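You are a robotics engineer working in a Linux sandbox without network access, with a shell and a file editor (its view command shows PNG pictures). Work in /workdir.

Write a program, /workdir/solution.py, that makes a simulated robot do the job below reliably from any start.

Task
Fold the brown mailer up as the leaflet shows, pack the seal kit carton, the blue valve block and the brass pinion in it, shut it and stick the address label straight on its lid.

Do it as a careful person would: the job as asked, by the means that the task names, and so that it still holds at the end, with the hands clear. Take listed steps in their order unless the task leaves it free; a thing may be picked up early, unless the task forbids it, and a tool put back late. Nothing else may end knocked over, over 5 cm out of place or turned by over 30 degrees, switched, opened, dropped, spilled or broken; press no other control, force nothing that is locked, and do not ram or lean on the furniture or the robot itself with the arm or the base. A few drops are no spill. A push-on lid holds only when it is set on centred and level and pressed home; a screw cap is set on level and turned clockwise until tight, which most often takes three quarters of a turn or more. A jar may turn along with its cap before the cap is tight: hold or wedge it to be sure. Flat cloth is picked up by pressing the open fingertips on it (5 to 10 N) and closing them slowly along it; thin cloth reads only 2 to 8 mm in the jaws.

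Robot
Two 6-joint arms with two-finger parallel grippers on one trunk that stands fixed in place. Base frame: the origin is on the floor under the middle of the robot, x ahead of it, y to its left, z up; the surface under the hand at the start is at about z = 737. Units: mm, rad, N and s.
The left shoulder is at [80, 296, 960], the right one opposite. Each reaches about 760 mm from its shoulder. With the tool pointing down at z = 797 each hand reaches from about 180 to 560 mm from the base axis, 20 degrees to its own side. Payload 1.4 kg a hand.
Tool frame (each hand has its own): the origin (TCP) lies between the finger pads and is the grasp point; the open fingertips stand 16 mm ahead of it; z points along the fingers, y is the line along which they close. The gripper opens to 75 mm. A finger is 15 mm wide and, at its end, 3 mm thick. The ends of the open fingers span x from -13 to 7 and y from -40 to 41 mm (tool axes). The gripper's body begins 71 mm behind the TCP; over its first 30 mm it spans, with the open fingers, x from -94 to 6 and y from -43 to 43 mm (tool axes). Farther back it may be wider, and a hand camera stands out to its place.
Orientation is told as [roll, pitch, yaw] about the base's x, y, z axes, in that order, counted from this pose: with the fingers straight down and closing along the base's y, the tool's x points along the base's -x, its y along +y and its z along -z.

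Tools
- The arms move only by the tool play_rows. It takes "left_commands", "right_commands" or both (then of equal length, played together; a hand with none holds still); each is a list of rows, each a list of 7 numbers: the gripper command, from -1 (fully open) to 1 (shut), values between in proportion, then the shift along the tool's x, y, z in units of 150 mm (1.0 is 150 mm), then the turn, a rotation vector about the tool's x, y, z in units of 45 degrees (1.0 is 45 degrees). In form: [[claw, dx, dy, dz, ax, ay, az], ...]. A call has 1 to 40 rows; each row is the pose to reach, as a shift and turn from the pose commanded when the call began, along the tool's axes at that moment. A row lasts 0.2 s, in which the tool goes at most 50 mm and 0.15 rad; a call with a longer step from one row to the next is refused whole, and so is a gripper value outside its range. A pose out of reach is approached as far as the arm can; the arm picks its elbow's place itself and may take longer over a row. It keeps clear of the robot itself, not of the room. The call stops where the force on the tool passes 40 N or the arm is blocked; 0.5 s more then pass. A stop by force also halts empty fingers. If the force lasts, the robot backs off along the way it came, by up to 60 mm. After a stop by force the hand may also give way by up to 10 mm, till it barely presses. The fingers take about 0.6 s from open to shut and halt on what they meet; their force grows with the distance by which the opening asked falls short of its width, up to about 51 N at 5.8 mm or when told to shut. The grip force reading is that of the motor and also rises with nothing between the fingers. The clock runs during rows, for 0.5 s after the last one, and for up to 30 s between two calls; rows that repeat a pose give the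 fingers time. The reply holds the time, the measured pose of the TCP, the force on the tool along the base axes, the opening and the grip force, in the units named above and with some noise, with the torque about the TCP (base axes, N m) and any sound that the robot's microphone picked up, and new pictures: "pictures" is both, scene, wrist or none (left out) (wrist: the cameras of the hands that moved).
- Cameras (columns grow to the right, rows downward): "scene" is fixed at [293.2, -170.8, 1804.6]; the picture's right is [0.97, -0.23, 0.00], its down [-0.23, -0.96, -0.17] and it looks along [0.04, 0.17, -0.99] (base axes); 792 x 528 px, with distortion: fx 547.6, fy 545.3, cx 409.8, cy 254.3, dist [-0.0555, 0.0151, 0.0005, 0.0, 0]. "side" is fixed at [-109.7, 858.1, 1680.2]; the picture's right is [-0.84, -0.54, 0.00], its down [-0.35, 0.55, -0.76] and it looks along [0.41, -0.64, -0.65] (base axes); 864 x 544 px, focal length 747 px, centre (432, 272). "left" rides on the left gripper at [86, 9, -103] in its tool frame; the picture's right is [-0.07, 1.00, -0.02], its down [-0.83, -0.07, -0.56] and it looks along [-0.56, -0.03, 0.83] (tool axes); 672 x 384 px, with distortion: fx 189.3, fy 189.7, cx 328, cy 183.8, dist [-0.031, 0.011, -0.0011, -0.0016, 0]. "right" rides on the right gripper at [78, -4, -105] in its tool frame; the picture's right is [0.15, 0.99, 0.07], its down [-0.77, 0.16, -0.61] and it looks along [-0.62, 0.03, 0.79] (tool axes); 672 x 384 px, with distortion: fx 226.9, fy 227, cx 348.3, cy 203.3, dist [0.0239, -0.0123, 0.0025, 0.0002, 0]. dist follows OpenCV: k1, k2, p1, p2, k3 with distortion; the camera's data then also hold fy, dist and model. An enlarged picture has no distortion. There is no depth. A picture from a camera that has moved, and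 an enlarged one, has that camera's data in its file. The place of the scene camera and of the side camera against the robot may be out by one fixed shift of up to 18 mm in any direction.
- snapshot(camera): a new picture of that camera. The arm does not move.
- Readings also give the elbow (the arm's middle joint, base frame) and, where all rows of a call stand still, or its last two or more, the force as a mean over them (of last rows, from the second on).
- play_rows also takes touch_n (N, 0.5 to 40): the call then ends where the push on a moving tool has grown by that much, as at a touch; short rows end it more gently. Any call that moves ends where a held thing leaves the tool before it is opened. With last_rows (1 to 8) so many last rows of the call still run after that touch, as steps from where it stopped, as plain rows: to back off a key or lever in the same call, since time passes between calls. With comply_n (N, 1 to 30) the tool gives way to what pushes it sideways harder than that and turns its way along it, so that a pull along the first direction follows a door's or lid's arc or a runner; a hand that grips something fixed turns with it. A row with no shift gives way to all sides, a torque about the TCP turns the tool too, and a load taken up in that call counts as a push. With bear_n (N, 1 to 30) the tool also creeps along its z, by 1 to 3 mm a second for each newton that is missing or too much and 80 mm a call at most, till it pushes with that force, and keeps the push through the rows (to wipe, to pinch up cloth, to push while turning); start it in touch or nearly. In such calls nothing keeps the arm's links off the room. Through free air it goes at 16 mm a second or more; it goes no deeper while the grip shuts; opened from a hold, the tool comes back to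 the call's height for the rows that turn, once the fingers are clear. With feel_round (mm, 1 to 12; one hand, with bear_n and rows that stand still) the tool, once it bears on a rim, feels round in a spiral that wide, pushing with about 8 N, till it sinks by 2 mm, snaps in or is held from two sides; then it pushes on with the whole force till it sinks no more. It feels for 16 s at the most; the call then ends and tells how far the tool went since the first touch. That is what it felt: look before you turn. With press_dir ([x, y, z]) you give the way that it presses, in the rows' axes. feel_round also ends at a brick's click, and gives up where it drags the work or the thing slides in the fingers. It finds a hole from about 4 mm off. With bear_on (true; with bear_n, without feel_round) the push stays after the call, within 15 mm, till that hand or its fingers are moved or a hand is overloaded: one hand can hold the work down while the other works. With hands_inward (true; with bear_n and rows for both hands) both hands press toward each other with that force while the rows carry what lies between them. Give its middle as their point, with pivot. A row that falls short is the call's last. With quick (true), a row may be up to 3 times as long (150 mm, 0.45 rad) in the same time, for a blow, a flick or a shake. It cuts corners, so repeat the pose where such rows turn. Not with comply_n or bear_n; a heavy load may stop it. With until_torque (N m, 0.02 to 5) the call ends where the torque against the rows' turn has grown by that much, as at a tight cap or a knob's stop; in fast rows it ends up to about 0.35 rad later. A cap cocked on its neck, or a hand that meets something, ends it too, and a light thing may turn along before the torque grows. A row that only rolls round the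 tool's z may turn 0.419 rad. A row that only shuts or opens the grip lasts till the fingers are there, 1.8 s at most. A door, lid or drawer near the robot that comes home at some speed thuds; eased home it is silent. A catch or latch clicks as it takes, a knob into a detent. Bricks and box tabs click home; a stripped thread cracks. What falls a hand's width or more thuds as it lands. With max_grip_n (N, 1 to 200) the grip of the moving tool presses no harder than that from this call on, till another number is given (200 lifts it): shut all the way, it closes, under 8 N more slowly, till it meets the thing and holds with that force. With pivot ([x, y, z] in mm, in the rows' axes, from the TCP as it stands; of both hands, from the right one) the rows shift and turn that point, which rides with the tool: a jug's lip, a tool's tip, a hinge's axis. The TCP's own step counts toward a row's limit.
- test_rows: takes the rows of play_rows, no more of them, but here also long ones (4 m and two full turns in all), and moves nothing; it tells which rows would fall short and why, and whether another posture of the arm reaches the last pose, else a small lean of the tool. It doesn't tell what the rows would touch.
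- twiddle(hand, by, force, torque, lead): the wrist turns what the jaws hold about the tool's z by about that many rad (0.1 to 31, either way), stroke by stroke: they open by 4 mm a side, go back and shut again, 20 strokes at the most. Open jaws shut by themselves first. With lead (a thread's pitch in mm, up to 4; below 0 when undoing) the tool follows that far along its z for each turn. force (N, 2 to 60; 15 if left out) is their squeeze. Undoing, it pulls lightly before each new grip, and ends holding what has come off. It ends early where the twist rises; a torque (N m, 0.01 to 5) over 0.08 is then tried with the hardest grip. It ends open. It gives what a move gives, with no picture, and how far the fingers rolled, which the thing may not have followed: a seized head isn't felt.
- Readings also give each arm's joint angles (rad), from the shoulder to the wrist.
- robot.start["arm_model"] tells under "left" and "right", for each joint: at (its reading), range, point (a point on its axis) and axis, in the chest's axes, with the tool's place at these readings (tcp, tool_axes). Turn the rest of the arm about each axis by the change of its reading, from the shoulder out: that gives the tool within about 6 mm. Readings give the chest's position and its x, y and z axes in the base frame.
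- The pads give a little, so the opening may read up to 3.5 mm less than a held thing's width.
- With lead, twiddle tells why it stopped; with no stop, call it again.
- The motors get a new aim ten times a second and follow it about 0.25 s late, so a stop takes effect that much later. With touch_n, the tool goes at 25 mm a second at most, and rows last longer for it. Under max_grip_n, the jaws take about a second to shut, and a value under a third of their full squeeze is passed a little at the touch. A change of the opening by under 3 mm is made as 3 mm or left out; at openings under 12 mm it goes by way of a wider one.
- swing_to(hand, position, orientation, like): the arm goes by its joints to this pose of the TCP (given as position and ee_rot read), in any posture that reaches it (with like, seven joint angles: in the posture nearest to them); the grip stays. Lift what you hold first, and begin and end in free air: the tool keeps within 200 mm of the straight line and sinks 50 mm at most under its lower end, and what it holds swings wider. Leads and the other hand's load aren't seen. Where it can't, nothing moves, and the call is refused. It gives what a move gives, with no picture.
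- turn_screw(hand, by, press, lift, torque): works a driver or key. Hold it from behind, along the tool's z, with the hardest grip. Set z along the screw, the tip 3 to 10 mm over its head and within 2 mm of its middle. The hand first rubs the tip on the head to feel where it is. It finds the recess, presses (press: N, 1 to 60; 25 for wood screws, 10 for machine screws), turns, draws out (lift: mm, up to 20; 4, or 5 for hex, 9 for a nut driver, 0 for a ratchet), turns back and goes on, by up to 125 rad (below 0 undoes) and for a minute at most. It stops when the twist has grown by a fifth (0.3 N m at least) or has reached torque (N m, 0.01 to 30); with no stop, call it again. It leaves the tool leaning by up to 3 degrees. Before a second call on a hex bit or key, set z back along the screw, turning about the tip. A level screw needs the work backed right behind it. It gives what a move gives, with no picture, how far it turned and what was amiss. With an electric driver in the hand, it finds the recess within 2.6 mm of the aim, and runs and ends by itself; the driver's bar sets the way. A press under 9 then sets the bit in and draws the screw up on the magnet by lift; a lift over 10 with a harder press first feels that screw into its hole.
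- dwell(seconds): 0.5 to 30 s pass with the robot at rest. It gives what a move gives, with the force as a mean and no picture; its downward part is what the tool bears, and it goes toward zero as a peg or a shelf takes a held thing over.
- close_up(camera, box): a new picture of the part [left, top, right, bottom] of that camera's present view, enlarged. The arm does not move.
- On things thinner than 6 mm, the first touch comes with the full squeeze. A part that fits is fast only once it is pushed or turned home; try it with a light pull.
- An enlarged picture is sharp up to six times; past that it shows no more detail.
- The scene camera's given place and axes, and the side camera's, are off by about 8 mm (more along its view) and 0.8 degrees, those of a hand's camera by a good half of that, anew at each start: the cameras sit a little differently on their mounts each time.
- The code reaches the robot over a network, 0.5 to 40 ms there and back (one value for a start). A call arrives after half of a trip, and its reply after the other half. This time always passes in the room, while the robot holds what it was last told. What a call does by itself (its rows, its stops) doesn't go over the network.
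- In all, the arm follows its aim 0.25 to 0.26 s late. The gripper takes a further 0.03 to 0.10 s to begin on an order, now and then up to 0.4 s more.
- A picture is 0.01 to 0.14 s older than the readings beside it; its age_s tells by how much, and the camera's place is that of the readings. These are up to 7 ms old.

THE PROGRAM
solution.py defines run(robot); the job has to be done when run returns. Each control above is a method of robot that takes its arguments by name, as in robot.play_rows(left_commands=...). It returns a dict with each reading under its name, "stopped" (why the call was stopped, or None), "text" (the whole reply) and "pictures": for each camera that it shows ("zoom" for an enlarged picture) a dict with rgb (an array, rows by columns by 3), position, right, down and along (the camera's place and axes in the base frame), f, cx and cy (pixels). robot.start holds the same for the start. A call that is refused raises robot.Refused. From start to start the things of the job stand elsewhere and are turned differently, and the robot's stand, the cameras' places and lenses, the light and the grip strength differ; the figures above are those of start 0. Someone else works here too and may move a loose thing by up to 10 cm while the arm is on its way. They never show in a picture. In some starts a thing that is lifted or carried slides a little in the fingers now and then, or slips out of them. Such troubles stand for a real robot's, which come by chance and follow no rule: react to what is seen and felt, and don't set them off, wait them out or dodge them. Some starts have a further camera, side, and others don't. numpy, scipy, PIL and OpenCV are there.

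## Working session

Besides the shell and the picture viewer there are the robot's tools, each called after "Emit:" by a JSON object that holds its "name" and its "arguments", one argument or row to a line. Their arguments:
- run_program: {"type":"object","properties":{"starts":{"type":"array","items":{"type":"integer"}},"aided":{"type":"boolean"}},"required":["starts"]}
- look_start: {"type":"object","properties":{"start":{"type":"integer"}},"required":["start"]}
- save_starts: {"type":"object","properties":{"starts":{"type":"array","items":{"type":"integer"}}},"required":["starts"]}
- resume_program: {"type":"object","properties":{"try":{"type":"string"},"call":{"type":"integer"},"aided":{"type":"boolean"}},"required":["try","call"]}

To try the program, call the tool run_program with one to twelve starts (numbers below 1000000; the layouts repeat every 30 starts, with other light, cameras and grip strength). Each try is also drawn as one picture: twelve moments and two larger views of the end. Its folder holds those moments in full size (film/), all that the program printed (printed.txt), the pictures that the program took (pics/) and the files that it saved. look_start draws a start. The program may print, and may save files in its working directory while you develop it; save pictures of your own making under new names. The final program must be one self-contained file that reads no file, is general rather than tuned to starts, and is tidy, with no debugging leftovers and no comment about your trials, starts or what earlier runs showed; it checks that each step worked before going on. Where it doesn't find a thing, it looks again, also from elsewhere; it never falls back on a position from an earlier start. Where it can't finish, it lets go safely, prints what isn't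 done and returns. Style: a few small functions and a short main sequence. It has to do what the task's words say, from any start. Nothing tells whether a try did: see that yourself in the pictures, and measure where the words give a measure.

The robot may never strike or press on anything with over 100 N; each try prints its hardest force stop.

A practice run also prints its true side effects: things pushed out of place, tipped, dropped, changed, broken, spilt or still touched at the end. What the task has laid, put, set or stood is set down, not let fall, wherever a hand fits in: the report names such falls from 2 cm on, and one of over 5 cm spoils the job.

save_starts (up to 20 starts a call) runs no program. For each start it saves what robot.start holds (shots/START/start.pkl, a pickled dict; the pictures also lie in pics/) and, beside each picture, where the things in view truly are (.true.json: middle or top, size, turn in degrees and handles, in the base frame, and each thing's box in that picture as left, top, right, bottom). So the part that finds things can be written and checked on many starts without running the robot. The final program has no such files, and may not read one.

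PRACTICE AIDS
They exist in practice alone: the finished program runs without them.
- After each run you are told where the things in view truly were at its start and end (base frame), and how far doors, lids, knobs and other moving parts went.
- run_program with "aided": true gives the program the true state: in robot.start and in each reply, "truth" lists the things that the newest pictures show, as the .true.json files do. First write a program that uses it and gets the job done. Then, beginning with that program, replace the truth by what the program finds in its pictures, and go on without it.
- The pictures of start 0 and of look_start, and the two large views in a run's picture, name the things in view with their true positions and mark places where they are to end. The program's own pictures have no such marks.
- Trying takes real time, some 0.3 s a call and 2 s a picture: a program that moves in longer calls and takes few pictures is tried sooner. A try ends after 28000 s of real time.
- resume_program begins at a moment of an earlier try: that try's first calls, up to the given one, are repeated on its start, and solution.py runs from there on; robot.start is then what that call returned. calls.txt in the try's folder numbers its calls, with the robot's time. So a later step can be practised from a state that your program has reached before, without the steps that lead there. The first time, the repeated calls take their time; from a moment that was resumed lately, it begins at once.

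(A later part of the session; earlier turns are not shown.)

```bash
cd /workdir && cat src/bench.py src/find.py
```

```text
# ---------------------------------------------------------------- the work bench

TABLE = ground(vec(500, 50, 0), 900, 1500, 5)
BESIDE = vec(-40, 230, 160), leaning(30, 12)  # a pose beside the mailer, out of the scene camera's way


class Bench(Arms):
    """The arms together with the cameras and with what is known of the things."""

    def __init__(self, robot):
        super().__init__(robot)
        self.box, self.label, self.parts, self.plan = Mailer(380, 0, 740, 0), Label(0, 0, 0, 0), {}, {}
        self.scene_error, self.blocks, self.free_top, self.busy = np.zeros(6), BODY, None, "left"

    def view(self, hand):
        reply = self.robot.snapshot(camera=hand.side)
        return View(reply["pictures"][hand.side], hand.error, hand)

    def overview(self, middle=None, radius=None):
        """The scene camera's picture: all of it, or enlarged around a place."""
        if middle is None:
            return View(self.robot.snapshot(camera="scene")["pictures"]["scene"], self.scene_error)
        whole = View(self.robot.start["pictures"]["scene"], self.scene_error)
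        ring = whole.pixels(middle + radius * CIRCLE)
        part = np.clip([ring.min(0), ring.max(0)], 0, whole.light.shape[::-1]).astype(int)
        return View(self.robot.close_up(camera="scene", box=part.ravel().tolist())["pictures"]["zoom"], self.scene_error)

    def locate(self):
        """Sees where the mailer has got to and how its creases stand. Returns the picture."""
        for span, share in (0, 0.55), (300, 0.55), (600, 0.42):
            box = deepcopy(self.box)
            if span:
                self.park()
                turns = box.pose[3] + np.arange(-60, 61, 12)
                box.pose[:] = np.append(*spot(self.overview(), box.pattern(), box.pose[:3], span, span, turns)[1:])
            view = self.overview(box(60, 0, 0), 340)
            keep(self, view)  #DEV
            count = align([view], box, [(box.pose, (20, 20, 0, 6))] + [(angle, 8) for angle in box.fold.values() if angle % 90])
            located(self, view, count / len(silhouette(box.faces(), view.camera()[0], 0)[0]), box)  #DEV
            if count > share * len(silhouette(box.faces(), view.camera()[0], 0)[0]):
                self.box = box
                return view
        raise Failed("the mailer is not to be seen as it should be")

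    def check_folds(self):
        """Sees to it that no card shows any more where the folded panels lay."""
        view, points = self.locate(), self.box(ground(100 * X, 480, 520, 5).reshape(-1, 3))
        brown = sample(view.brown, view.pixels(points)[None])[0]
        card = [covered(self.box.faces(), view.camera()[0], points + 8 * way) for way in CIRCLE[::3]]
        bare = covered(Mailer(*self.box.pose).faces(), self.box(1e4 * Z), points) & ~np.any(card, 0) & (self.inland(points) > 10)
        limit = (np.nanpercentile(brown[np.all(card, 0)], 75) + np.nanmedian(brown[~np.any(card, 0)])) / 2
        log('  stray', 25 * (brown[bare] > limit).sum())  #DEV
        self.expect(25 * (brown[bare] > limit).sum() < 1000, "a flap has not stayed folded")

    def pale(self, field):
        """The points of a field over the shut lid where no brown card shows."""
        view = self.overview(self.box(0, 0, 75), 200)
        brown = sample(view.brown, view.pixels(self.box(field)))
        return field[ndimage.binary_opening(brown < np.percentile(brown, 85) - 0.25, iterations=3)]

    def free_end(self, hand):
        """How far the label, which slopes down over the lid, stands out of the fingers, and how far to their left."""
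        tips, slope = self.box.local(hand.at), spin(39 * Y)
        patch = (self.pale(tips + ground(59 * X, 68, 150, 1) @ slope.T) - tips) @ slope
        self.expect(len(patch) > 300, "the label is not in the fingers")
        log('  free end', len(patch), patch[:, 0].max().round(), patch[:, 1].mean().round(1))  #DEV
        return patch[:, 0].max(), patch[:, 1].mean()

    def inland(self, points):
        """How far points are from the table's edge and from whatever stands on it for good."""
        return ndimage.map_coordinates(self.free_top, np.moveaxis(points - TABLE[0, 0], -1, 0)[:2] / 5, order=1, cval=-99)

    def easiest(self, hand, choices, path, enough=12, blocks=None):
        """Returns the first choice whose path(choice) leaves the hand enough room, or else the best one; and that room."""
        rooms = []
        for choice in choices:
            rooms.append(hand.room_along(path(choice), blocks or self.blocks))
            if rooms[-1] > enough:
                break
        return choices[np.argmax(rooms)], max(rooms)

    def work(self, hand, *waypoints, **options):
        """Plays waypoints given in the mailer's axes. If the other hand holds it down, that one braces against the push."""
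        steps, other = {hand: hand.steps(self.box.placed(hand.sign, *w) for w in waypoints)}, self.other(hand)
        self.busy = hand.side
        if other.push[2] < -5:
            steps[other] = [(other.p, other.R, other.gap, other.push * Z - 0.65 * force * LEVEL) for *_, force in steps[hand]]
        self.play(steps, **options)

    def other(self, hand):
        return self.right if hand is self.left else self.left

    def above(self, hand, p):
        """A place over p that is higher than the things on the table, and easier to reach."""
        return p + max(0, self.box.pose[2] + 130 - p[2]) * (Z + (vec(330, 300 * hand.sign, 0) - p) * LEVEL / 700)

    def travel(self, hand, p, R):
        start, end = self.above(hand, hand.p), self.above(hand, p)
        if start[2] > hand.p[2] + 5:
            self.go(hand, to(start))
        self.swing(hand, end, R)
        if end[2] > p[2] + 5:
            self.go(hand, to(p))

    def reach(self, hand, p, R):
        self.travel(hand, *self.box.placed(hand.sign, p, R)[:2])

    def where(self, hand):
        return self.box.local(hand.at) * (1, hand.sign, 1)

    def meets(self, hand):
        """Whether something stands against the hand's push."""
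        return hand.force @ unit(hand.push) > 1.6

    def clicks(self):
        return self.heard.count("click")

    def holds(self, hand, least, most):
        return least < hand.width < most

    def pinches(self, hand, least, most, what):
        self.expect(self.holds(hand, least, most), f"the fingers are {hand.width:.0f} mm apart on {what}")
        hand.pinching = True

    def park(self, *hands):
        for hand in hands or self.hands:
            if not hand.parked:
                self.travel(hand, *hand.rest)

    def withdraw(self, hand):
        """Lets go of whatever the hand has, a part only after setting it down, and backs out."""
        if hand.gap == 0 and hand.width > 20:
            with suppress(Failed):
                self.go(hand, to(hand.at * LEVEL + (self.box.pose[2] + 3) * Z), touch_n=10)
        with suppress(Failed):
            self.go(hand, to(hand.at, hand.axes), to(gap=min(hand.width + 14, 75), wait=0.6), to(hand.at - 45 * hand.axes[:, 2], speed=60))
        with suppress(Failed):
            self.go(hand, to(self.above(hand, hand.p) + 10 * hand.sign * Y), max_grip_n=200)

    def retreat(self):
        """Takes both hands away, the one that holds the work last."""
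        for hand in sorted(self.hands, key=lambda hand: hand.side != self.busy):
            if not hand.parked:
                self.withdraw(hand)
        self.park()

    def expect(self, condition, complaint):
        if not condition:
            raise Failed(complaint)


class Rehearsal(Bench):
    """Goes through a step in thought only, and notes the hands' poses from where the mailer lies at first."""

    def __init__(self, bench, box):
        super().__init__(bench.robot)
        self.box, self.origin, self.label, self.blocks, self.poses = deepcopy(box), box(0, 0, 0), bench.label, bench.blocks, {}
        for hand, real in zip(self.hands, bench.hands):
            hand.error, hand.p, hand.R = real.error, *box.placed(hand.sign, *BESIDE)[:2]

    def play(self, steps, **options):
        for hand in steps:
            for hand.p, hand.R, hand.gap, hand.push in steps[hand]:
                hand.reading = hand.aim_for(hand.p, hand.R, 0 * X)
                for p, R in (hand.p, hand.R), hand.aim_for(hand.p, hand.R, hand.push):
                    roughly = hand.sign, *p // 12, *R.ravel() // 0.15, hand.gap // 15
                    self.poses[roughly] = hand.sign, p - self.origin, R, hand.gap

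    def swing(self, hand, p, R):
        self.play({hand: [(p, R, hand.gap, 0 * X)]})

    def meets(self, hand):
        return True

    def clicks(self):
        return 2

    def free_end(self, hand):
        return 78, 0

    def holds(self, hand, least, most):
        return True

    def expect(self, condition, complaint):
        pass


# ---------------------------------------------------------------- finding the things

LOOKS = [((0, 60, 120), -Z, Y - X), ((40, 190, 50), (0, -0.1, -1), -X), ((0, 120, 60), (0, -1.2, -1), -X),
         ((60, 60, 50), (0.6, -0.3, -1), -X), ((20, 40, 50), (0.6, -0.4, -1), Y), ((-90, 70, 50), -Z, Y),
         ((-60, 200, 100), -Z, Y - X)]


def seek(bench, name):
    """Looks for a thing all over the table, if need be with the hands' cameras too. Returns its place and heading."""
    bench.park()
    wanted = PATTERNS.get(name) or bench.box.pattern(), vec(450, 50, bench.box.pose[2]), 640, 1360
    found = [spot(bench.overview(), *wanted)]
    for hand, x, y in (bench.left, 390, 340), (bench.left, 280, 520), (bench.right, 390, -380):
        if found[-1][0] < 0.42:
            bench.swing(hand, vec(x, y, 950), DOWN)
            found.append(spot(bench.view(hand), *wanted))
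            bench.park(hand)
    score, place, heading = max(found, key=lambda f: f[0])
    spotted(bench, name, score, place, heading, len(found))  #DEV
    bench.expect(score > 0.32, f"the {name} is not to be seen")
    return place, heading


def calibrate(bench, around):
    """Learns where the hands and the cameras truly are, from pictures of the flat blank taken around a given pose."""
    views = {hand: [] for hand in bench.hands}
    for hand in bench.hands:
        bench.go(hand, to(gap=75))
        for p, pointing, camera_side in LOOKS:
            p, R = around.placed(hand.sign, p, attitude(pointing, camera_side))[:2]
            if room(bench.blocks, hand.sign, *hand.aim_for(p, R, 0 * X), 75) > 6:
                with suppress(Failed):
                    bench.travel(hand, p, R)
                    views[hand].append(bench.view(hand))
        bench.park(hand)
    everything = sum(views.values(), [bench.overview(bench.box(90, 0, 0), 330)])
    keep(bench, *everything)  #DEV
    if not bench.scene_error.any():
        bench.scene_error[:3] = rough_shift(everything[1:], bench.box)
        bench.box.pose[:3] += bench.scene_error[:3]
    unknowns = [(bench.box.pose, (30, 30, 10, 5)), (bench.scene_error, SCENE_SPREAD)] + [(hand.error, ARM_SPREAD) for hand in views]
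    count = align(everything, bench.box, unknowns, 40, [match_fingertips(v) for v in views.values()])
    calibrated(bench, count, len(everything))  #DEV
    if count < 200 * len(everything):
        for error, _ in unknowns[1:]:
            error[:] = 0
        raise Failed("the cameras do not agree on where the mailer lies")


def map_table(bench):
    """The bare top is what has the table's smoothly changing colour and hangs together with the mailer's place."""
    view, grid = bench.overview(), TABLE + bench.box.pose[2] * Z
    rgb, colour, (x, y, _) = sample(view.rgb, view.pixels(grid)), table_colour(view, grid), np.moveaxis(grid / 500, -1, 0)
    terms = np.dstack([x ** 0, x, y, x * x, x * y, y * y])
    for limit in 0.5, 0.4, 0.35:
        top = contrast(rgb, colour)[..., 3] < limit
        colour = (terms @ np.linalg.lstsq(terms[top], rgb[top], rcond=None)[0]).clip(0)
    card = covered(bench.box.faces(), bench.box(1e4 * Z), grid.reshape(-1, 3)).reshape(top.shape)
    parts = [np.linalg.norm(grid - place, axis=-1) < 55 for place, _ in bench.parts.values()]
    top = ndimage.median_filter(top, 5) | ndimage.binary_dilation(card, iterations=2) | np.any(parts, axis=0)
    cores = ndimage.label(ndimage.distance_transform_edt(top) > 10)[0]
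    top = ndimage.distance_transform_edt(cores != np.median(cores[card & (cores > 0)])) <= 10
    top |= card | ndimage.binary_closing(top, iterations=4)
    bench.free_top = 5 * (ndimage.distance_transform_edt(top) - ndimage.distance_transform_edt(~top))
    save(np.nan_to_num(np.where((abs(bench.free_top) < 6)[..., None], (255, 0, 0), rgb))[::-1, ::-1].astype(np.uint8))  #DEV


def fit_label(view, label):
    """Fits the label's outline to a picture, from several headings."""
    tries = [Label(*label.pose + (0, 0, 0, turn)) for turn in (0, -12, 12, -24, 24)]
    label.pose = max(tries, key=lambda each: align([view], each, [(each.pose, (8, 8, 0, 5))], 14)).pose


def find_label(bench):
    place, heading = seek(bench, "label")
    label = bench.label
    label.pose[:] = *place + 75 * Z, heading
    fit_label(bench.overview(label.pose[:3], 160), label)
    spotted(bench, 'label', 1, label.pose[:3], label.pose[3], 0)  #DEV
    bench.blocks = [*BODY, (label.pose[:3] + 23 * toward(X, Y, label.pose[3]) - 75 * Z, label.pose[3], (71, 60, 75))]


def survey(bench):
    place, heading = seek(bench, "mailer")
    bench.box = Mailer(*place, heading)
    calibrate(bench, Mailer(380, 0, 820, 0))
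    find_label(bench)
    for _ in range(2):
        if label_grip(bench, (-1, 1))[1] < 5:
            nudge_feeder(bench)
    bench.label.camera_side = label_grip(bench, (-1, 1))[0][1]
    bench.parts = {name: seek(bench, name) for name in PARTS}
    map_table(bench)


# ---------------------------------------------------------------- making room

def apart(a, b):
    """How far poses of the mailer are from each other, in mm at its flaps."""
    return np.sqrt((a - b) ** 2 @ vec(1, 1, 0, 9))


class Need:
    """The space that one way of doing a step takes around the mailer, and the place chosen for it."""

    def __init__(self, bench, box, action):
        rehearsal = Rehearsal(bench, box)
        action(rehearsal)
        self.action, self.fold, self.poses = action, rehearsal.box.fold, list(rehearsal.poses.values())
        grid = box(ground(100 * X, 480, 480, 60).reshape(-1, 3))
        self.outline = box.local(np.vstack([rim(box)[0], grid[covered(box.faces(), box(1e4 * Z), grid)]])) * LEVEL
        self.place = None

    def room(self, bench, places):
        origin, R = places[:, :3], np.array([spin(heading * Z) for heading in places[:, 3]])
        hands = [room(bench.blocks, sign, origin + R @ p, R @ axes, gap) for sign, p, axes, gap in self.poses]
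        return np.min([self.spare(bench, places) / 2, *hands], axis=0)

    def spare(self, bench, places):
        """How far the outline stays from what is in its way. It may hang over the table's near edge."""
        spokes = np.array([self.outline @ spin(heading * Z).T for heading in places[:, 3]])
        edge, overhang = places[:, None, :3] + spokes, 0.3 * (67 - spokes[..., 0]).clip(0)
        return np.minimum((bench.inland(edge) + overhang).min(1), outside(edge, *bench.blocks[-1]))

    def route(self, bench, start):
        """Poses from `start` to the chosen place, each moved aside as far as the outline needs."""
        aside = np.array([(x, y, 0, 0) for x in range(-120, 41, 8) for y in range(-80, 81, 16)])
        poses = np.linspace(start, self.place, int(apart(start, self.place) / 20) + 3)[1:]
        poses[:, 2] = start[2]
        for pose in poses[:-1]:
            pose += aside[(self.spare(bench, pose + aside).clip(None, 6) - np.linalg.norm(aside, axis=1) / 3).argmax()]
        return poses


def make_plan(bench):
    """Chooses how each step is done and where the mailer lies for it, so that the hands have room and it is seldom moved."""
    z, options = bench.box.pose[2], {}
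    places = np.array([(x, y, z, h) for x in range(290, 451, 10) for y in range(-100, 221, 20) for h in range(-40, 36, 5)])
    box, cost = Mailer(390, 0, z, 0), apart(places, bench.box.pose) / 100

    def trips(place):
        return apart(places, place) / 40 + 2 * (places != place).any(1)

    for name, (_, _, ways) in STEPS.items():
        needs = [Need(bench, box, way) for way in ways]
        rooms = np.array([need.room(bench, places) for need in needs])
        cost = [(trips(place) + cost).min() for place in places] + 10 * np.exp(-rooms.max(0) / 3) + (apart(places, box.pose) / 180) ** 2
        options[name], box.fold = (needs, rooms, cost), needs[0].fold
    best = cost.argmin()
    for name, (needs, rooms, cost) in reversed(options.items()):
        best = (trips(places[best]) + cost).argmin()
        bench.plan = {name: needs[rooms[:, best].clip(None, 10).argmax()], **bench.plan}
        bench.plan[name].place = places[best]
        bench.plan[name].note = f'{rooms[:, best].max():.0f}' + 'abcd'[rooms[:, best].clip(None, 10).argmax()] * (len(rooms) > 1)  #DEV
    planned(bench)  #DEV


def make_room(bench, name):
    """Slides the mailer to the place chosen for a step, unless it lies well enough."""
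    need, slide = bench.plan[name], STEPS[name][0]
    for slack in 2, 2, 2.5, 3, 4, 6:
        here, there = need.room(bench, np.array([bench.box.pose, need.place]))
        if apart(bench.box.pose, need.place) < (32 if here > min(there - slack, 5) else 2.5 * slack):
            return
        slide(bench, [pose for pose in need.route(bench, bench.box.pose) if abs(pose[3] - bench.box.pose[3]) < 42])
        bench.locate()
    raise Failed("the mailer does not slide to where there is room")


def drag(bench, route, grip=vec(10, 140, 3)):
    """Presses a fingertip of each hand on the mailer and slides it along. The fingers go a quarter farther, as they creep on the card."""
    box, heading = bench.box, (bench.box.pose[3] + route[-1][3]) / 2
    stops = [box] + [Mailer(*box.pose + 1.25 * (pose - box.pose)) for pose in route]
    askew = spin(-heading * Z) * (0.87, 0.87, 1) if abs(heading) > 32 else np.eye(3)

    def stroke(choice):
        p, R = choice
        return [to(box(p + 40 * Z), R, 0), *landing(box(p), 8),
                *(to(b(p), force=3 * unit(b(p) - a(p)) - 8 * Z, speed=300) for a, b in zip(stops, stops[1:]))]

    strokes = {}
    for hand in bench.hands:
        p = askew @ (grip * (1, hand.sign, 1))
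        out = unit((box(p) - shoulder(hand.sign)) * LEVEL)
        choices = [(p + ahead * X, attitude(k * out - Z - 0.2 * hand.sign * Y, side))
                   for ahead in (0, 35) for side in (-X, hand.sign * np.cross(Z, out)) for k in (0, 0.3, 0.6)]
        strokes[hand] = stroke(bench.easiest(hand, choices, stroke)[0])
        bench.travel(hand, *strokes[hand][0][:2])
    bench.move({hand: path[:4] for hand, path in strokes.items()})
    bench.move({hand: path[4:] for hand, path in strokes.items()})
    state(bench, 'drag')  #DEV
    for _ in range(2):
        bench.move({hand: [to(hand.p + (path[-1][0] - hand.at).clip(-8, 8) * LEVEL, force=None)] for hand, path in strokes.items()})
    state(bench, 'drag')  #DEV
    bench.move({hand: [to(hand.at, force=-8 * Z), to(), to(hand.at + 20 * Z)] for hand in strokes})
    box.pose[:] = route[-1]
    bench.retreat()
```

```bash
cd /workdir && cat src/fold.py src/pack.py
```

```text
# ---------------------------------------------------------------- folding

# Where and how a wall is pinched, and how far apart the fingers may then be.
FRONT_WALL = vec(-72, 60, 46), attitude((0.1, -0.45, -1), Y), (0.8, 5)
SIDE_WALL = vec(28, 105, 22), leaning(39, 0), (6, 13)


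def finger(R, gap, side):
    """From the middle between the fingertips to the one on this side."""
    return R[:, 1] * np.sign(R[:, 1] @ side) * gap / 2


def hold_down(bench, hand, x, y, R=attitude((0, -0.6, -1), Y), gap=60):
    p = vec(x, y, 3)
    bench.reach(hand, p + 95 * Z, R)
    bench.work(hand, to(p + 30 * Z, R, gap), *landing(p, 18))
    state(bench, 'hold')  #DEV


def hold_wall(bench, hand, wall, force=0):
    p, R, widths = wall
    bench.reach(hand, (p - 60 * R[:, 2]) * LEVEL + 128 * Z, R)
    bench.work(hand, to(gap=40), to(p, speed=80), to(gap=0, wait=0.6), to(force=-force * Z))
    state(bench, 'wall')  #DEV
    bench.pinches(hand, *widths, "a wall")


def leave(bench, hand, *waypoints):
    """Takes a hand out of the scene camera's way along these waypoints, or else as best it can."""
    try:
        bench.work(hand, *waypoints, to(*BESIDE))
    except Failed as e:  #DEV
        log('NOTE leave', e); bench.withdraw(hand); bench.park(hand)  #DEV
    except Failed:
        bench.withdraw(hand)
        bench.park(hand)


def let_go(bench, hand, gap=None):
    p, back = bench.where(hand), -hand.R[:, 2] @ bench.box.R * (1, hand.sign, 1)
    leave(bench, hand, to(p), to(gap=gap, wait=0.4), to(p + 50 * back + 50 * Z))


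def lift_edge(bench, hand, crease, out, length, R, angle, gap=70, stiff=True):
    """Presses one finger's pad against the cut edge of a flap that lies flat and carries it up round its crease.
    A stiff flap can be felt on the finger then."""
    pivot = crease - finger(R, gap, out)
    beside = pivot + (length + 8) * out
    bench.reach(hand, beside + 45 * Z, R)
    for down in 3, 5, 2:
        bench.work(hand, to(beside + 45 * Z, R, gap), *landing(beside, 6))
        level = (bench.where(hand) - beside) * Z
        bench.work(hand, to(pivot + length * out + level, force=-7 * out - down * Z, speed=30))
        state(bench, 'edge')  #DEV
        radius = np.clip((bench.where(hand) - pivot) @ out, length - 12, length)
        bench.work(hand, *(to(pivot + radius * toward(out, Z, a), force=-(7 if stiff else 5) * toward(out, Z, a - 20), speed=80)
                           for a in np.arange(angle, 5, -12)[::-1]))
        state(bench, 'lift')  #DEV
        if bench.meets(hand) or not stiff:
            break


def ear_grip(end, wall, ear, slant, along=44, out=38):
    """The pose for pinching an ear at the front (-1) or back (1) end, with its wall and itself folded that far."""
    up, inward = toward(end * X, Z, wall), toward(Z, -end * X, wall)
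    way = toward(Y, inward, ear)
    return vec(66.5 * end, 105, 1.5) + along * up + out * way, attitude(-toward(way, up, slant), -end * up)


def raise_front(bench, side):
    hand = getattr(bench, side)
    hold_down(bench, bench.other(hand), -25, 55)
    lift_edge(bench, hand, vec(-95, 105, 0), Y, 61.6, leaning(0, 6), 48)
    bench.work(hand, to(bench.where(hand)), to((-100, 165, 50)))
    state(bench, 'rel')  #DEV
    R = ear_grip(-1, 0, 38, 4)[1]
    bench.work(hand, to((-110, 185, 38), R, 24), to((-110, 152, 15), speed=60), to(*ear_grip(-1, 0, 36, 4), speed=40), to(gap=0, wait=0.6))
    state(bench, 'pinch')  #DEV
    bench.pinches(hand, 0.8, 5, "the front ear")
    bench.work(hand, *(to(*ear_grip(-1, a, 43, 4)) for a in (10, 20, 30)), to(wait=1))
    state(bench, 'up')  #DEV
    bench.work(hand, to(*ear_grip(-1, 16, 38, 4)), to(gap=24, wait=0.4), to(*ear_grip(-1, 16, 38, 4, out=85)))
    R = attitude((0, -0.3, -1), -X)
    bench.work(hand, to((-110, 155, 60), R, 0), *landing(vec(-112, 156, 3), 4), to(force=-4 * Z, wait=3))
    state(bench, 'flat')  #DEV
    leave(bench, hand, to((-110, 156, 90)))
    let_go(bench, bench.other(hand))
    bench.box.folded(14, "front")


def bend_front(bench, side, y):
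    hand, crease, R = getattr(bench, side), vec(-66.5, y, 0), attitude((0.1, -0.2, -1), Y)
    hold_down(bench, bench.other(hand), 25, 37 - y, attitude((0, -0.8, -1), -X), 0)
    lift_edge(bench, hand, crease, -X, 69, R, 60, gap=50)
    R, pivot = attitude((0.12, -0.6, -1), Y), crease - finger(R, 20, -X) + 8 * Y
    for a, f in (80, 4), (95, 6), (110, 6.5), (125, 6), (140, 5), (152, 4), (156, 9), (158, 14):
        bench.other(hand).push = np.interp(a, (80, 110), (-13, -9)) * Z
        bench.work(hand, to(pivot + 53 * toward(-X, Z, a) + 3 * Z, R, 20, force=f * toward(Z, X, a), speed=20))
        state(bench, a)  #DEV
    bench.work(hand, to(force=2 * toward(Z, X, 158), wait=3))
    state(bench, 'over')  #DEV
    leave(bench, hand, *(to(pivot + 58 * toward(-X, Z, a)) for a in (130, 105, 80)), to(pivot + (-10, 0, 130)))
    let_go(bench, bench.other(hand))
    bench.box.folded(81, "front")


def fold_front_ear(bench, side):
    """One finger swings the ear in and squeezes it toward the wall, which the other finger backs."""
    hand = getattr(bench, side)
    R, hinge, other = FRONT_WALL[1], vec(-72, 105, 46), bench.other(hand)
    hold_wall(bench, other, FRONT_WALL, 15)

    def straddle(angle, behind):
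        inner = 38 * toward(Y, X, angle) - 3 * toward(X, -Y, angle)
        return to(hinge + (inner[0] - behind) / 2 * X + inner[1] * Y, R, max(inner[0] + behind, 0), speed=60)

    bench.reach(hand, hinge + (-26, 40, 80), R)
    bench.work(hand, to(gap=0), to(hinge + (-26, 40, 0), speed=70))
    for a, b in (20, 14), (50, 14), (75, 14), (95, 14), (120, 10), (145, 4), (160, 2):
        bench.work(hand, straddle(a, b))
        state(bench, a)  #DEV
    leave(bench, hand, to(wait=2), straddle(130, 8), straddle(100, 12), straddle(75, 12), to(hinge + (12, 15, 80)))
    let_go(bench, other, 30)
    bench.box.folded(85, side + " front ear")


def fold_back_ear(bench, side):
    hand, crease, R = getattr(bench, side), vec(90, 105, 0), leaning(4, 11)
    hold_down(bench, bench.other(hand), 30, 55)
    lift_edge(bench, hand, crease, Y, 61.6, leaning(1, 6), 60)
    for a in (85, 110, 130, 148, 160):
        bench.work(hand, to(crease - finger(R, 28, Y) + 46 * toward(Y, Z, a) + 3 * Z, R, gap=28, force=1.5 * toward(Z, -Y, a), speed=70))
        state(bench, a)  #DEV
    leave(bench, hand, to(wait=2), *(to(crease - finger(R, 28, Y) + 48 * toward(Y, Z, a)) for a in (135, 110, 80)), to(crease + 130 * Z))
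    let_go(bench, bench.other(hand))
    bench.box.folded(85, side + " back ear")


def raise_back(bench, ahead):
    """The hands swing the back wall up by its ears, one after the other; the right one keeps hold.
    While both have hold and the lid is off the table, they slide the mailer ahead by so many mm."""
    for hand, first, last, slant in (bench.left, 0, 46, -5), (bench.right, 46, 91, 45):
        p, R = ear_grip(1, first, 88, slant, 38, 38)
        bench.reach(hand, p + 50 * Z, attitude((0.2, 0, -1), -X))
        bench.work(hand, to(p + 45 * Z, R, 36), to(p, speed=80), to(gap=0, wait=0.6), to(force=-6 * Z))
        state(bench, 'pinch')  #DEV
        bench.pinches(hand, 0.8, 5, "the back ear")
        if first:
            bench.box.pose[:3] = bench.box(ahead * X)
            bench.move({each: [to(), to(each.p + ahead * bench.box.R[:, 0], speed=60), to(force=-6 * Z)] for each in bench.hands})
            state(bench, 'ahead')  #DEV
            let_go(bench, bench.left, 30)
        bench.work(hand, *(to(*ear_grip(1, wall, 88, slant, 38, 38), force=-6 * Z) for wall in np.linspace(first, last, 5)))
        state(bench, last)  #DEV
    bench.box.folded(88, "back")


def tip_box(bench, hand, degrees):
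    """The hand that holds one side rocks the box on that side's lower edge, which raises the other side."""
    edge, turn = bench.box(0, 110 * hand.sign, 0), spin(-hand.sign * degrees * bench.box.R[:, 0])
    bench.go(hand, to(edge + turn @ (hand.p - edge), turn @ hand.R, force=hand.push * Z))
    state(bench, 'tip')  #DEV


def roll_side(bench, hand):
    """The outer finger brings the flap up and over the ears; then it backs the wall while the inner one rolls it in."""
    def astride(inner, outer):
        (y, z), (wide, rise) = np.add(inner, outer) / 2, np.subtract(outer, inner)
        return to((25, y, z), leaning(36, np.degrees(np.arctan2(-rise, wide))), np.hypot(wide, rise), -2.5 * Z, 60)

    foot, ridge, R = vec(0, 108.3, 0), vec(10, 104, 74), leaning(32, 17)
    tip_box(bench, bench.other(hand), 6)
    lift_edge(bench, hand, foot, Y, 150, leaning(3, 18), 32, 50, stiff=False)
    tip_box(bench, bench.other(hand), -6)
    bench.work(hand, *(to(foot + r * toward(Y, Z, a) - finger(R, 50, Y), R) for r, a in ((130, 38), (127, 52), (124, 70), (124, 86))),
               *(to(ridge + 46 * toward(Y, Z, a) - finger(R, gap, Y), R, gap, 2.5 * toward(Z, -Y, a), 60)
                 for a, gap in ((110, 50), (135, 50), (160, 50), (175, 50), (175, 0))))
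    state(bench, 'level')  #DEV
    tips = [((75, 103), (76, 103)), ((78, 105), (152, 96)), ((75, 102), (138, 62)), ((58, 94), (106, 62)),
            ((52, 74), (106, 58)), ((56, 52), (108, 48)), ((68, 36), (110, 36)), ((83, 22), (111, 22))]
    for first in 0, -1, -2, -2:
        bench.work(hand, *(astride(*pair) for pair in tips[first:]))
        state(bench, 'in')  #DEV
        bench.work(hand, to((28, 105, max(32, bench.where(hand)[2] + 7)), leaning(39, 0), 0, wait=0.6))
        state(bench, 'sq')  #DEV
        if bench.holds(hand, -1, 13):
            break


def press_tabs(bench, hand):
    """Leans the palm on the ridge of the rolled wall, which the fingers keep shut, till both tabs click."""
    p, bench.heard = vec(28, 105, 20), ""
    for force in 22, 28, 28, 31, 31, 33:
        hand.contact = vec(8, 0, -82)
        with suppress(Failed):
            bench.work(hand, to(gap=14), to(p, leaning(39, 0), 0, wait=0.6), *(to(force=-f * Z) for f in (2, 4, 7, 11, 16)),
                       to(force=-force * Z, wait=0.6), to(force=-12 * Z), max_grip_n=5)
        state(bench, force)  #DEV
        bench.work(hand, to(p), max_grip_n=200)
        if bench.clicks() > 1:
            break
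        bench.work(hand, to(p + 12 * Z, wait=0.6))
    hand.contact = 0 * X
    bench.expect(bench.clicks(), "the tabs have not clicked home")


def finish_side(bench, hand):
    for _ in range(3):
        roll_side(bench, hand)
        if bench.holds(hand, 6, 13):
            break
        let_go(bench, hand, 30)
    bench.pinches(hand, 6, 13, "the rolled wall")
    press_tabs(bench, hand)
    for each in bench.other(hand), hand:
        let_go(bench, each, 30)
    bench.box.folded(90, *(f"{hand.side} {panel}" for panel in ("outer", "top", "inner", "front ear", "back ear")))
    bench.box.folded(88, "front")
    bench.box.folded(0.1, "lid")


def first_side(bench, ahead):
    raise_back(bench, ahead)
    finish_side(bench, bench.left)


def second_side(bench):
    hold_wall(bench, bench.left, SIDE_WALL, 10)
    finish_side(bench, bench.right)


def shift(bench, route):
    """Slides the mailer along by a wall that stands."""
    wall, hands = (SIDE_WALL, [bench.left]) if bench.box.fold["left outer"] else (FRONT_WALL, bench.hands)
    paths = {hand: [Mailer(*pose).placed(hand.sign, *to(*wall[:2], 0, speed=80)) for pose in (bench.box.pose, *route)] for hand in hands}
    hand = max(hands, key=lambda hand: hand.room_along(paths[hand], bench.blocks))
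    hold_wall(bench, hand, wall)
    bench.box.pose[:] = route[-1]
    bench.go(hand, *paths[hand])
    bench.settle(hand)
    state(bench, 'shift')  #DEV
    let_go(bench, hand, 30)


# ---------------------------------------------------------------- the parts

# Width between the jaws, grip force, and the y and heading of the part's place in the box.
PARTS = {"carton": (46, 8, -44, 0), "block": (32, 25, 49, 0), "pinion": (35, 25, 6, -80)}
LEAN = 30


def best_grip(bench, name, leans, blocks, onward=()):
    """The hand's axes for taking a part and going on along some waypoints, and the room that they leave it."""
    place, heading = bench.parts[name]
    turns = range(0, 360, 30 if name == "pinion" else 180)
    grips = [spin((heading + turn) * Z) @ leaning(lean, 0) for lean in leans for turn in turns]
    return bench.easiest(bench.left, grips, lambda R: [to(bench.above(bench.left, place + 70 * Z), R, 75), to(place + 70 * Z), to(place), *onward], 25, bench.blocks + blocks)


def way_in(box, name):
    """Low waypoints from a part's place to the box's left side."""
    return [to(box(30, 330, 30)), to(box(0, 250, 30), box.R @ spin(PARTS[name][3] * Z) @ leaning(LEAN, 0))]


def packing_grip(bench, name, box):
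    return best_grip(bench, name, [LEAN], upright(box), way_in(box, name))


def upright(box):
    """The blocks that the tray and its raised lid take."""
    return [(box(0, 0, 0), box.pose[3], (70, 110, 76)), (box(106, 0, 0), box.pose[3], (40, 160, 275))]


def holds(bench, name):
    return abs(bench.left.width - PARTS[name][0]) < 9


def pick(bench, name, R):
    """Looks at a part from close by and, if it still lies as it did, takes it. Tells whether the hand has it."""
    hand, (place, heading), (width, force, *_) = bench.left, bench.parts[name], PARTS[name]
    bench.travel(hand, place + 70 * Z, R)
    bench.go(hand, to(gap=75))
    view = bench.view(hand)
    score, now, turn = spot(view, PATTERNS[name], place, 40, 40)
    spotted(bench, name, score, now, turn, -1); keep(bench, view)  #DEV
    turn = 0 if name == "pinion" else (turn - heading + 90) % 180 - 90
    if score < 0.05 + (np.linalg.norm(now - place) + abs(turn)) / 100:
        bench.parts[name] = seek(bench, name)
        return False
    bench.go(hand, to(now + 30 * Z, spin(turn * Z) @ R, width + 24), to(now + 2 * Z, speed=60))
    bench.go(hand, to(gap=0, wait=1), max_grip_n=force)
    state(bench, 'grip')  #DEV
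    if holds(bench, name):
        bench.go(hand, to(now + 30 * Z, speed=80))
    if not holds(bench, name):
        release(bench)
    return hand.gap == 0


def release(bench):
    hand = bench.left
    state(bench, 'down')  #DEV
    bench.go(hand, to(gap=min(hand.width + 9, 75), wait=1), to(hand.p + 25 * Z, speed=60))
    bench.go(hand, to(hand.p + 85 * Z), max_grip_n=200)


def distance_to(points, places):
    return cKDTree(np.vstack(points)[:, :2]).query(places[..., :2])[0]


def clearance(bench, places):
    """How far places are from wherever the mailer will come; it may pass more closely than it may lie."""
    lying, passing, pose = [], [], bench.box.pose
    for need in bench.plan.values():
        *between, last = (Mailer(*p)(need.outline) for p in need.route(bench, pose))
        lying, passing, pose = lying + [last], passing + between, need.place
    return np.minimum(distance_to(lying, places), distance_to(passing, places) + 30)


def draw_near(bench, name, blocks):
    """Presses a fingertip on a part that is beyond the hand's grasp, and draws it in."""
    hand, top = bench.left, bench.parts[name][0] + 16 * Z
    out, mailer = unit((top - shoulder(1)) * LEVEL), bench.box(next(iter(bench.plan.values())).outline)
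    others = [mailer] + [place for other, (place, _) in bench.parts.items() if other != name]
    ways = [(top - np.linspace(40, far, 4)[:, None] * (spin(a * Z) @ out), abs(a) / 8 - far / 10)
            for a in range(-70, 71, 10) for far in (80, 110, 140)]
    end = max(ways, key=lambda way: distance_to(others, way[0]).clip(0, 75) @ (1, 1, 1, 3) / 6 - way[1])[0][-1]
    choices = [attitude(toward(-Z, out, lean), np.cross(Z, out)) for lean in range(20, 66, 5)]
    R = bench.easiest(hand, choices, lambda R: [to(top + 30 * Z, R, 0), to(top), to(end)], 22, bench.blocks + blocks)[0]
    bench.travel(hand, top + 70 * Z - 60 * out, R)
    bench.go(hand, to(top + 25 * Z, gap=0), *landing(top, 5))
    state(bench, 'press'); shot(bench, 'far', bench.box.local(top), 150)  #DEV
    bench.go(hand, to(end - 2 * Z, force=-5 * Z, speed=60))
    state(bench, 'drawn')  #DEV
    bench.withdraw(hand)


def free_place(bench, name, blocks):
    """Where the part in the hand can be put out of the way and within easy reach, and the hand's axes there."""
    hand, places = bench.left, ground(vec(380, 420, bench.box.pose[2]), 440, 640, 10).reshape(-1, 3)
    others = [place for other, (place, _) in bench.parts.items() if other != name] + [shoulder(1)]
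    turns = np.degrees(np.arctan2(*(places - shoulder(1)).T[1::-1]) - np.arctan2(-hand.R[0, 1], hand.R[1, 1]))
    R = np.array([spin(turn * Z) @ hand.R for turn in turns])
    free = np.min([clearance(bench, places), bench.inland(places) + 15, distance_to(others, places) - 5,
                   *(8 * room(bench.blocks + blocks, 1, places + up * Z, R, 75) for up in (0, 110))], axis=0)
    best = (free.clip(None, 85) - np.linalg.norm((places - (420, 400, 0)) * LEVEL, axis=1) / 8).argmax()
    log('aside', name, places[best], free[best].round())  #DEV
    return places[best], R[best]


def set_aside(bench, name, blocks):
    """Moves a part to a free place within easy reach."""
    R, spare = best_grip(bench, name, (LEAN, 15, 0, 40, -12), blocks)
    if spare < 4:
        draw_near(bench, name, blocks)
    elif pick(bench, name, R):
        place, R = free_place(bench, name, blocks)
        bench.go(bench.left, to(place + 30 * Z, R), to(place + Z, speed=60))
        release(bench)
    bench.parts[name] = seek(bench, name)


def clear_parts(bench):
    """Sees to it that the parts lie out of the mailer's way, and can be picked up once it stands."""
    for _ in range(12):
        free = clearance(bench, np.array([place for place, _ in bench.parts.values()]))
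        amiss = [name for name, spare in zip(bench.parts, free)
                 if spare < 68 or packing_grip(bench, name, Mailer(*bench.plan["pack the " + name].place))[1] < 6]
        if not amiss:
            break
        set_aside(bench, min(amiss, key=lambda name: np.linalg.norm(bench.parts[name][0] - shoulder(1))), [])


def fetch(bench, name):
    """Picks a part up and brings it beside the box."""
    for _ in range(8):
        R, spare = packing_grip(bench, name, bench.box)
        if spare < 1:
            set_aside(bench, name, upright(bench.box))
        elif pick(bench, name, R):
            bench.go(bench.left, *way_in(bench.box, name))
            if holds(bench, name):
                return
            release(bench)
            bench.parts[name] = seek(bench, name)
    raise Failed(f"the {name} could not be picked up")


def lies_outside(bench, name):
    with suppress(Failed):
        return outside(seek(bench, name)[:1], *upright(bench.box)[0]) > 0


def stow(bench, name):
    hand, (_, _, y, heading) = bench.left, PARTS[name]
    bench.work(hand, to((0, 180, 100), spin(heading * Z) @ leaning(LEAN, 0)), to((0, y, 100)), to((0, y, 35), speed=100))
    short = bench.settle(hand) @ bench.box.R * LEVEL
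    bench.work(hand, to(short + (0, y, 3), speed=50))
    arrived = holds(bench, name)
    release(bench)
    leave(bench, hand, to((0, 170, 125)))
    bench.expect(arrived or not lies_outside(bench, name), f"the {name} slipped out of the fingers")
    bench.parts.pop(name, None)
```

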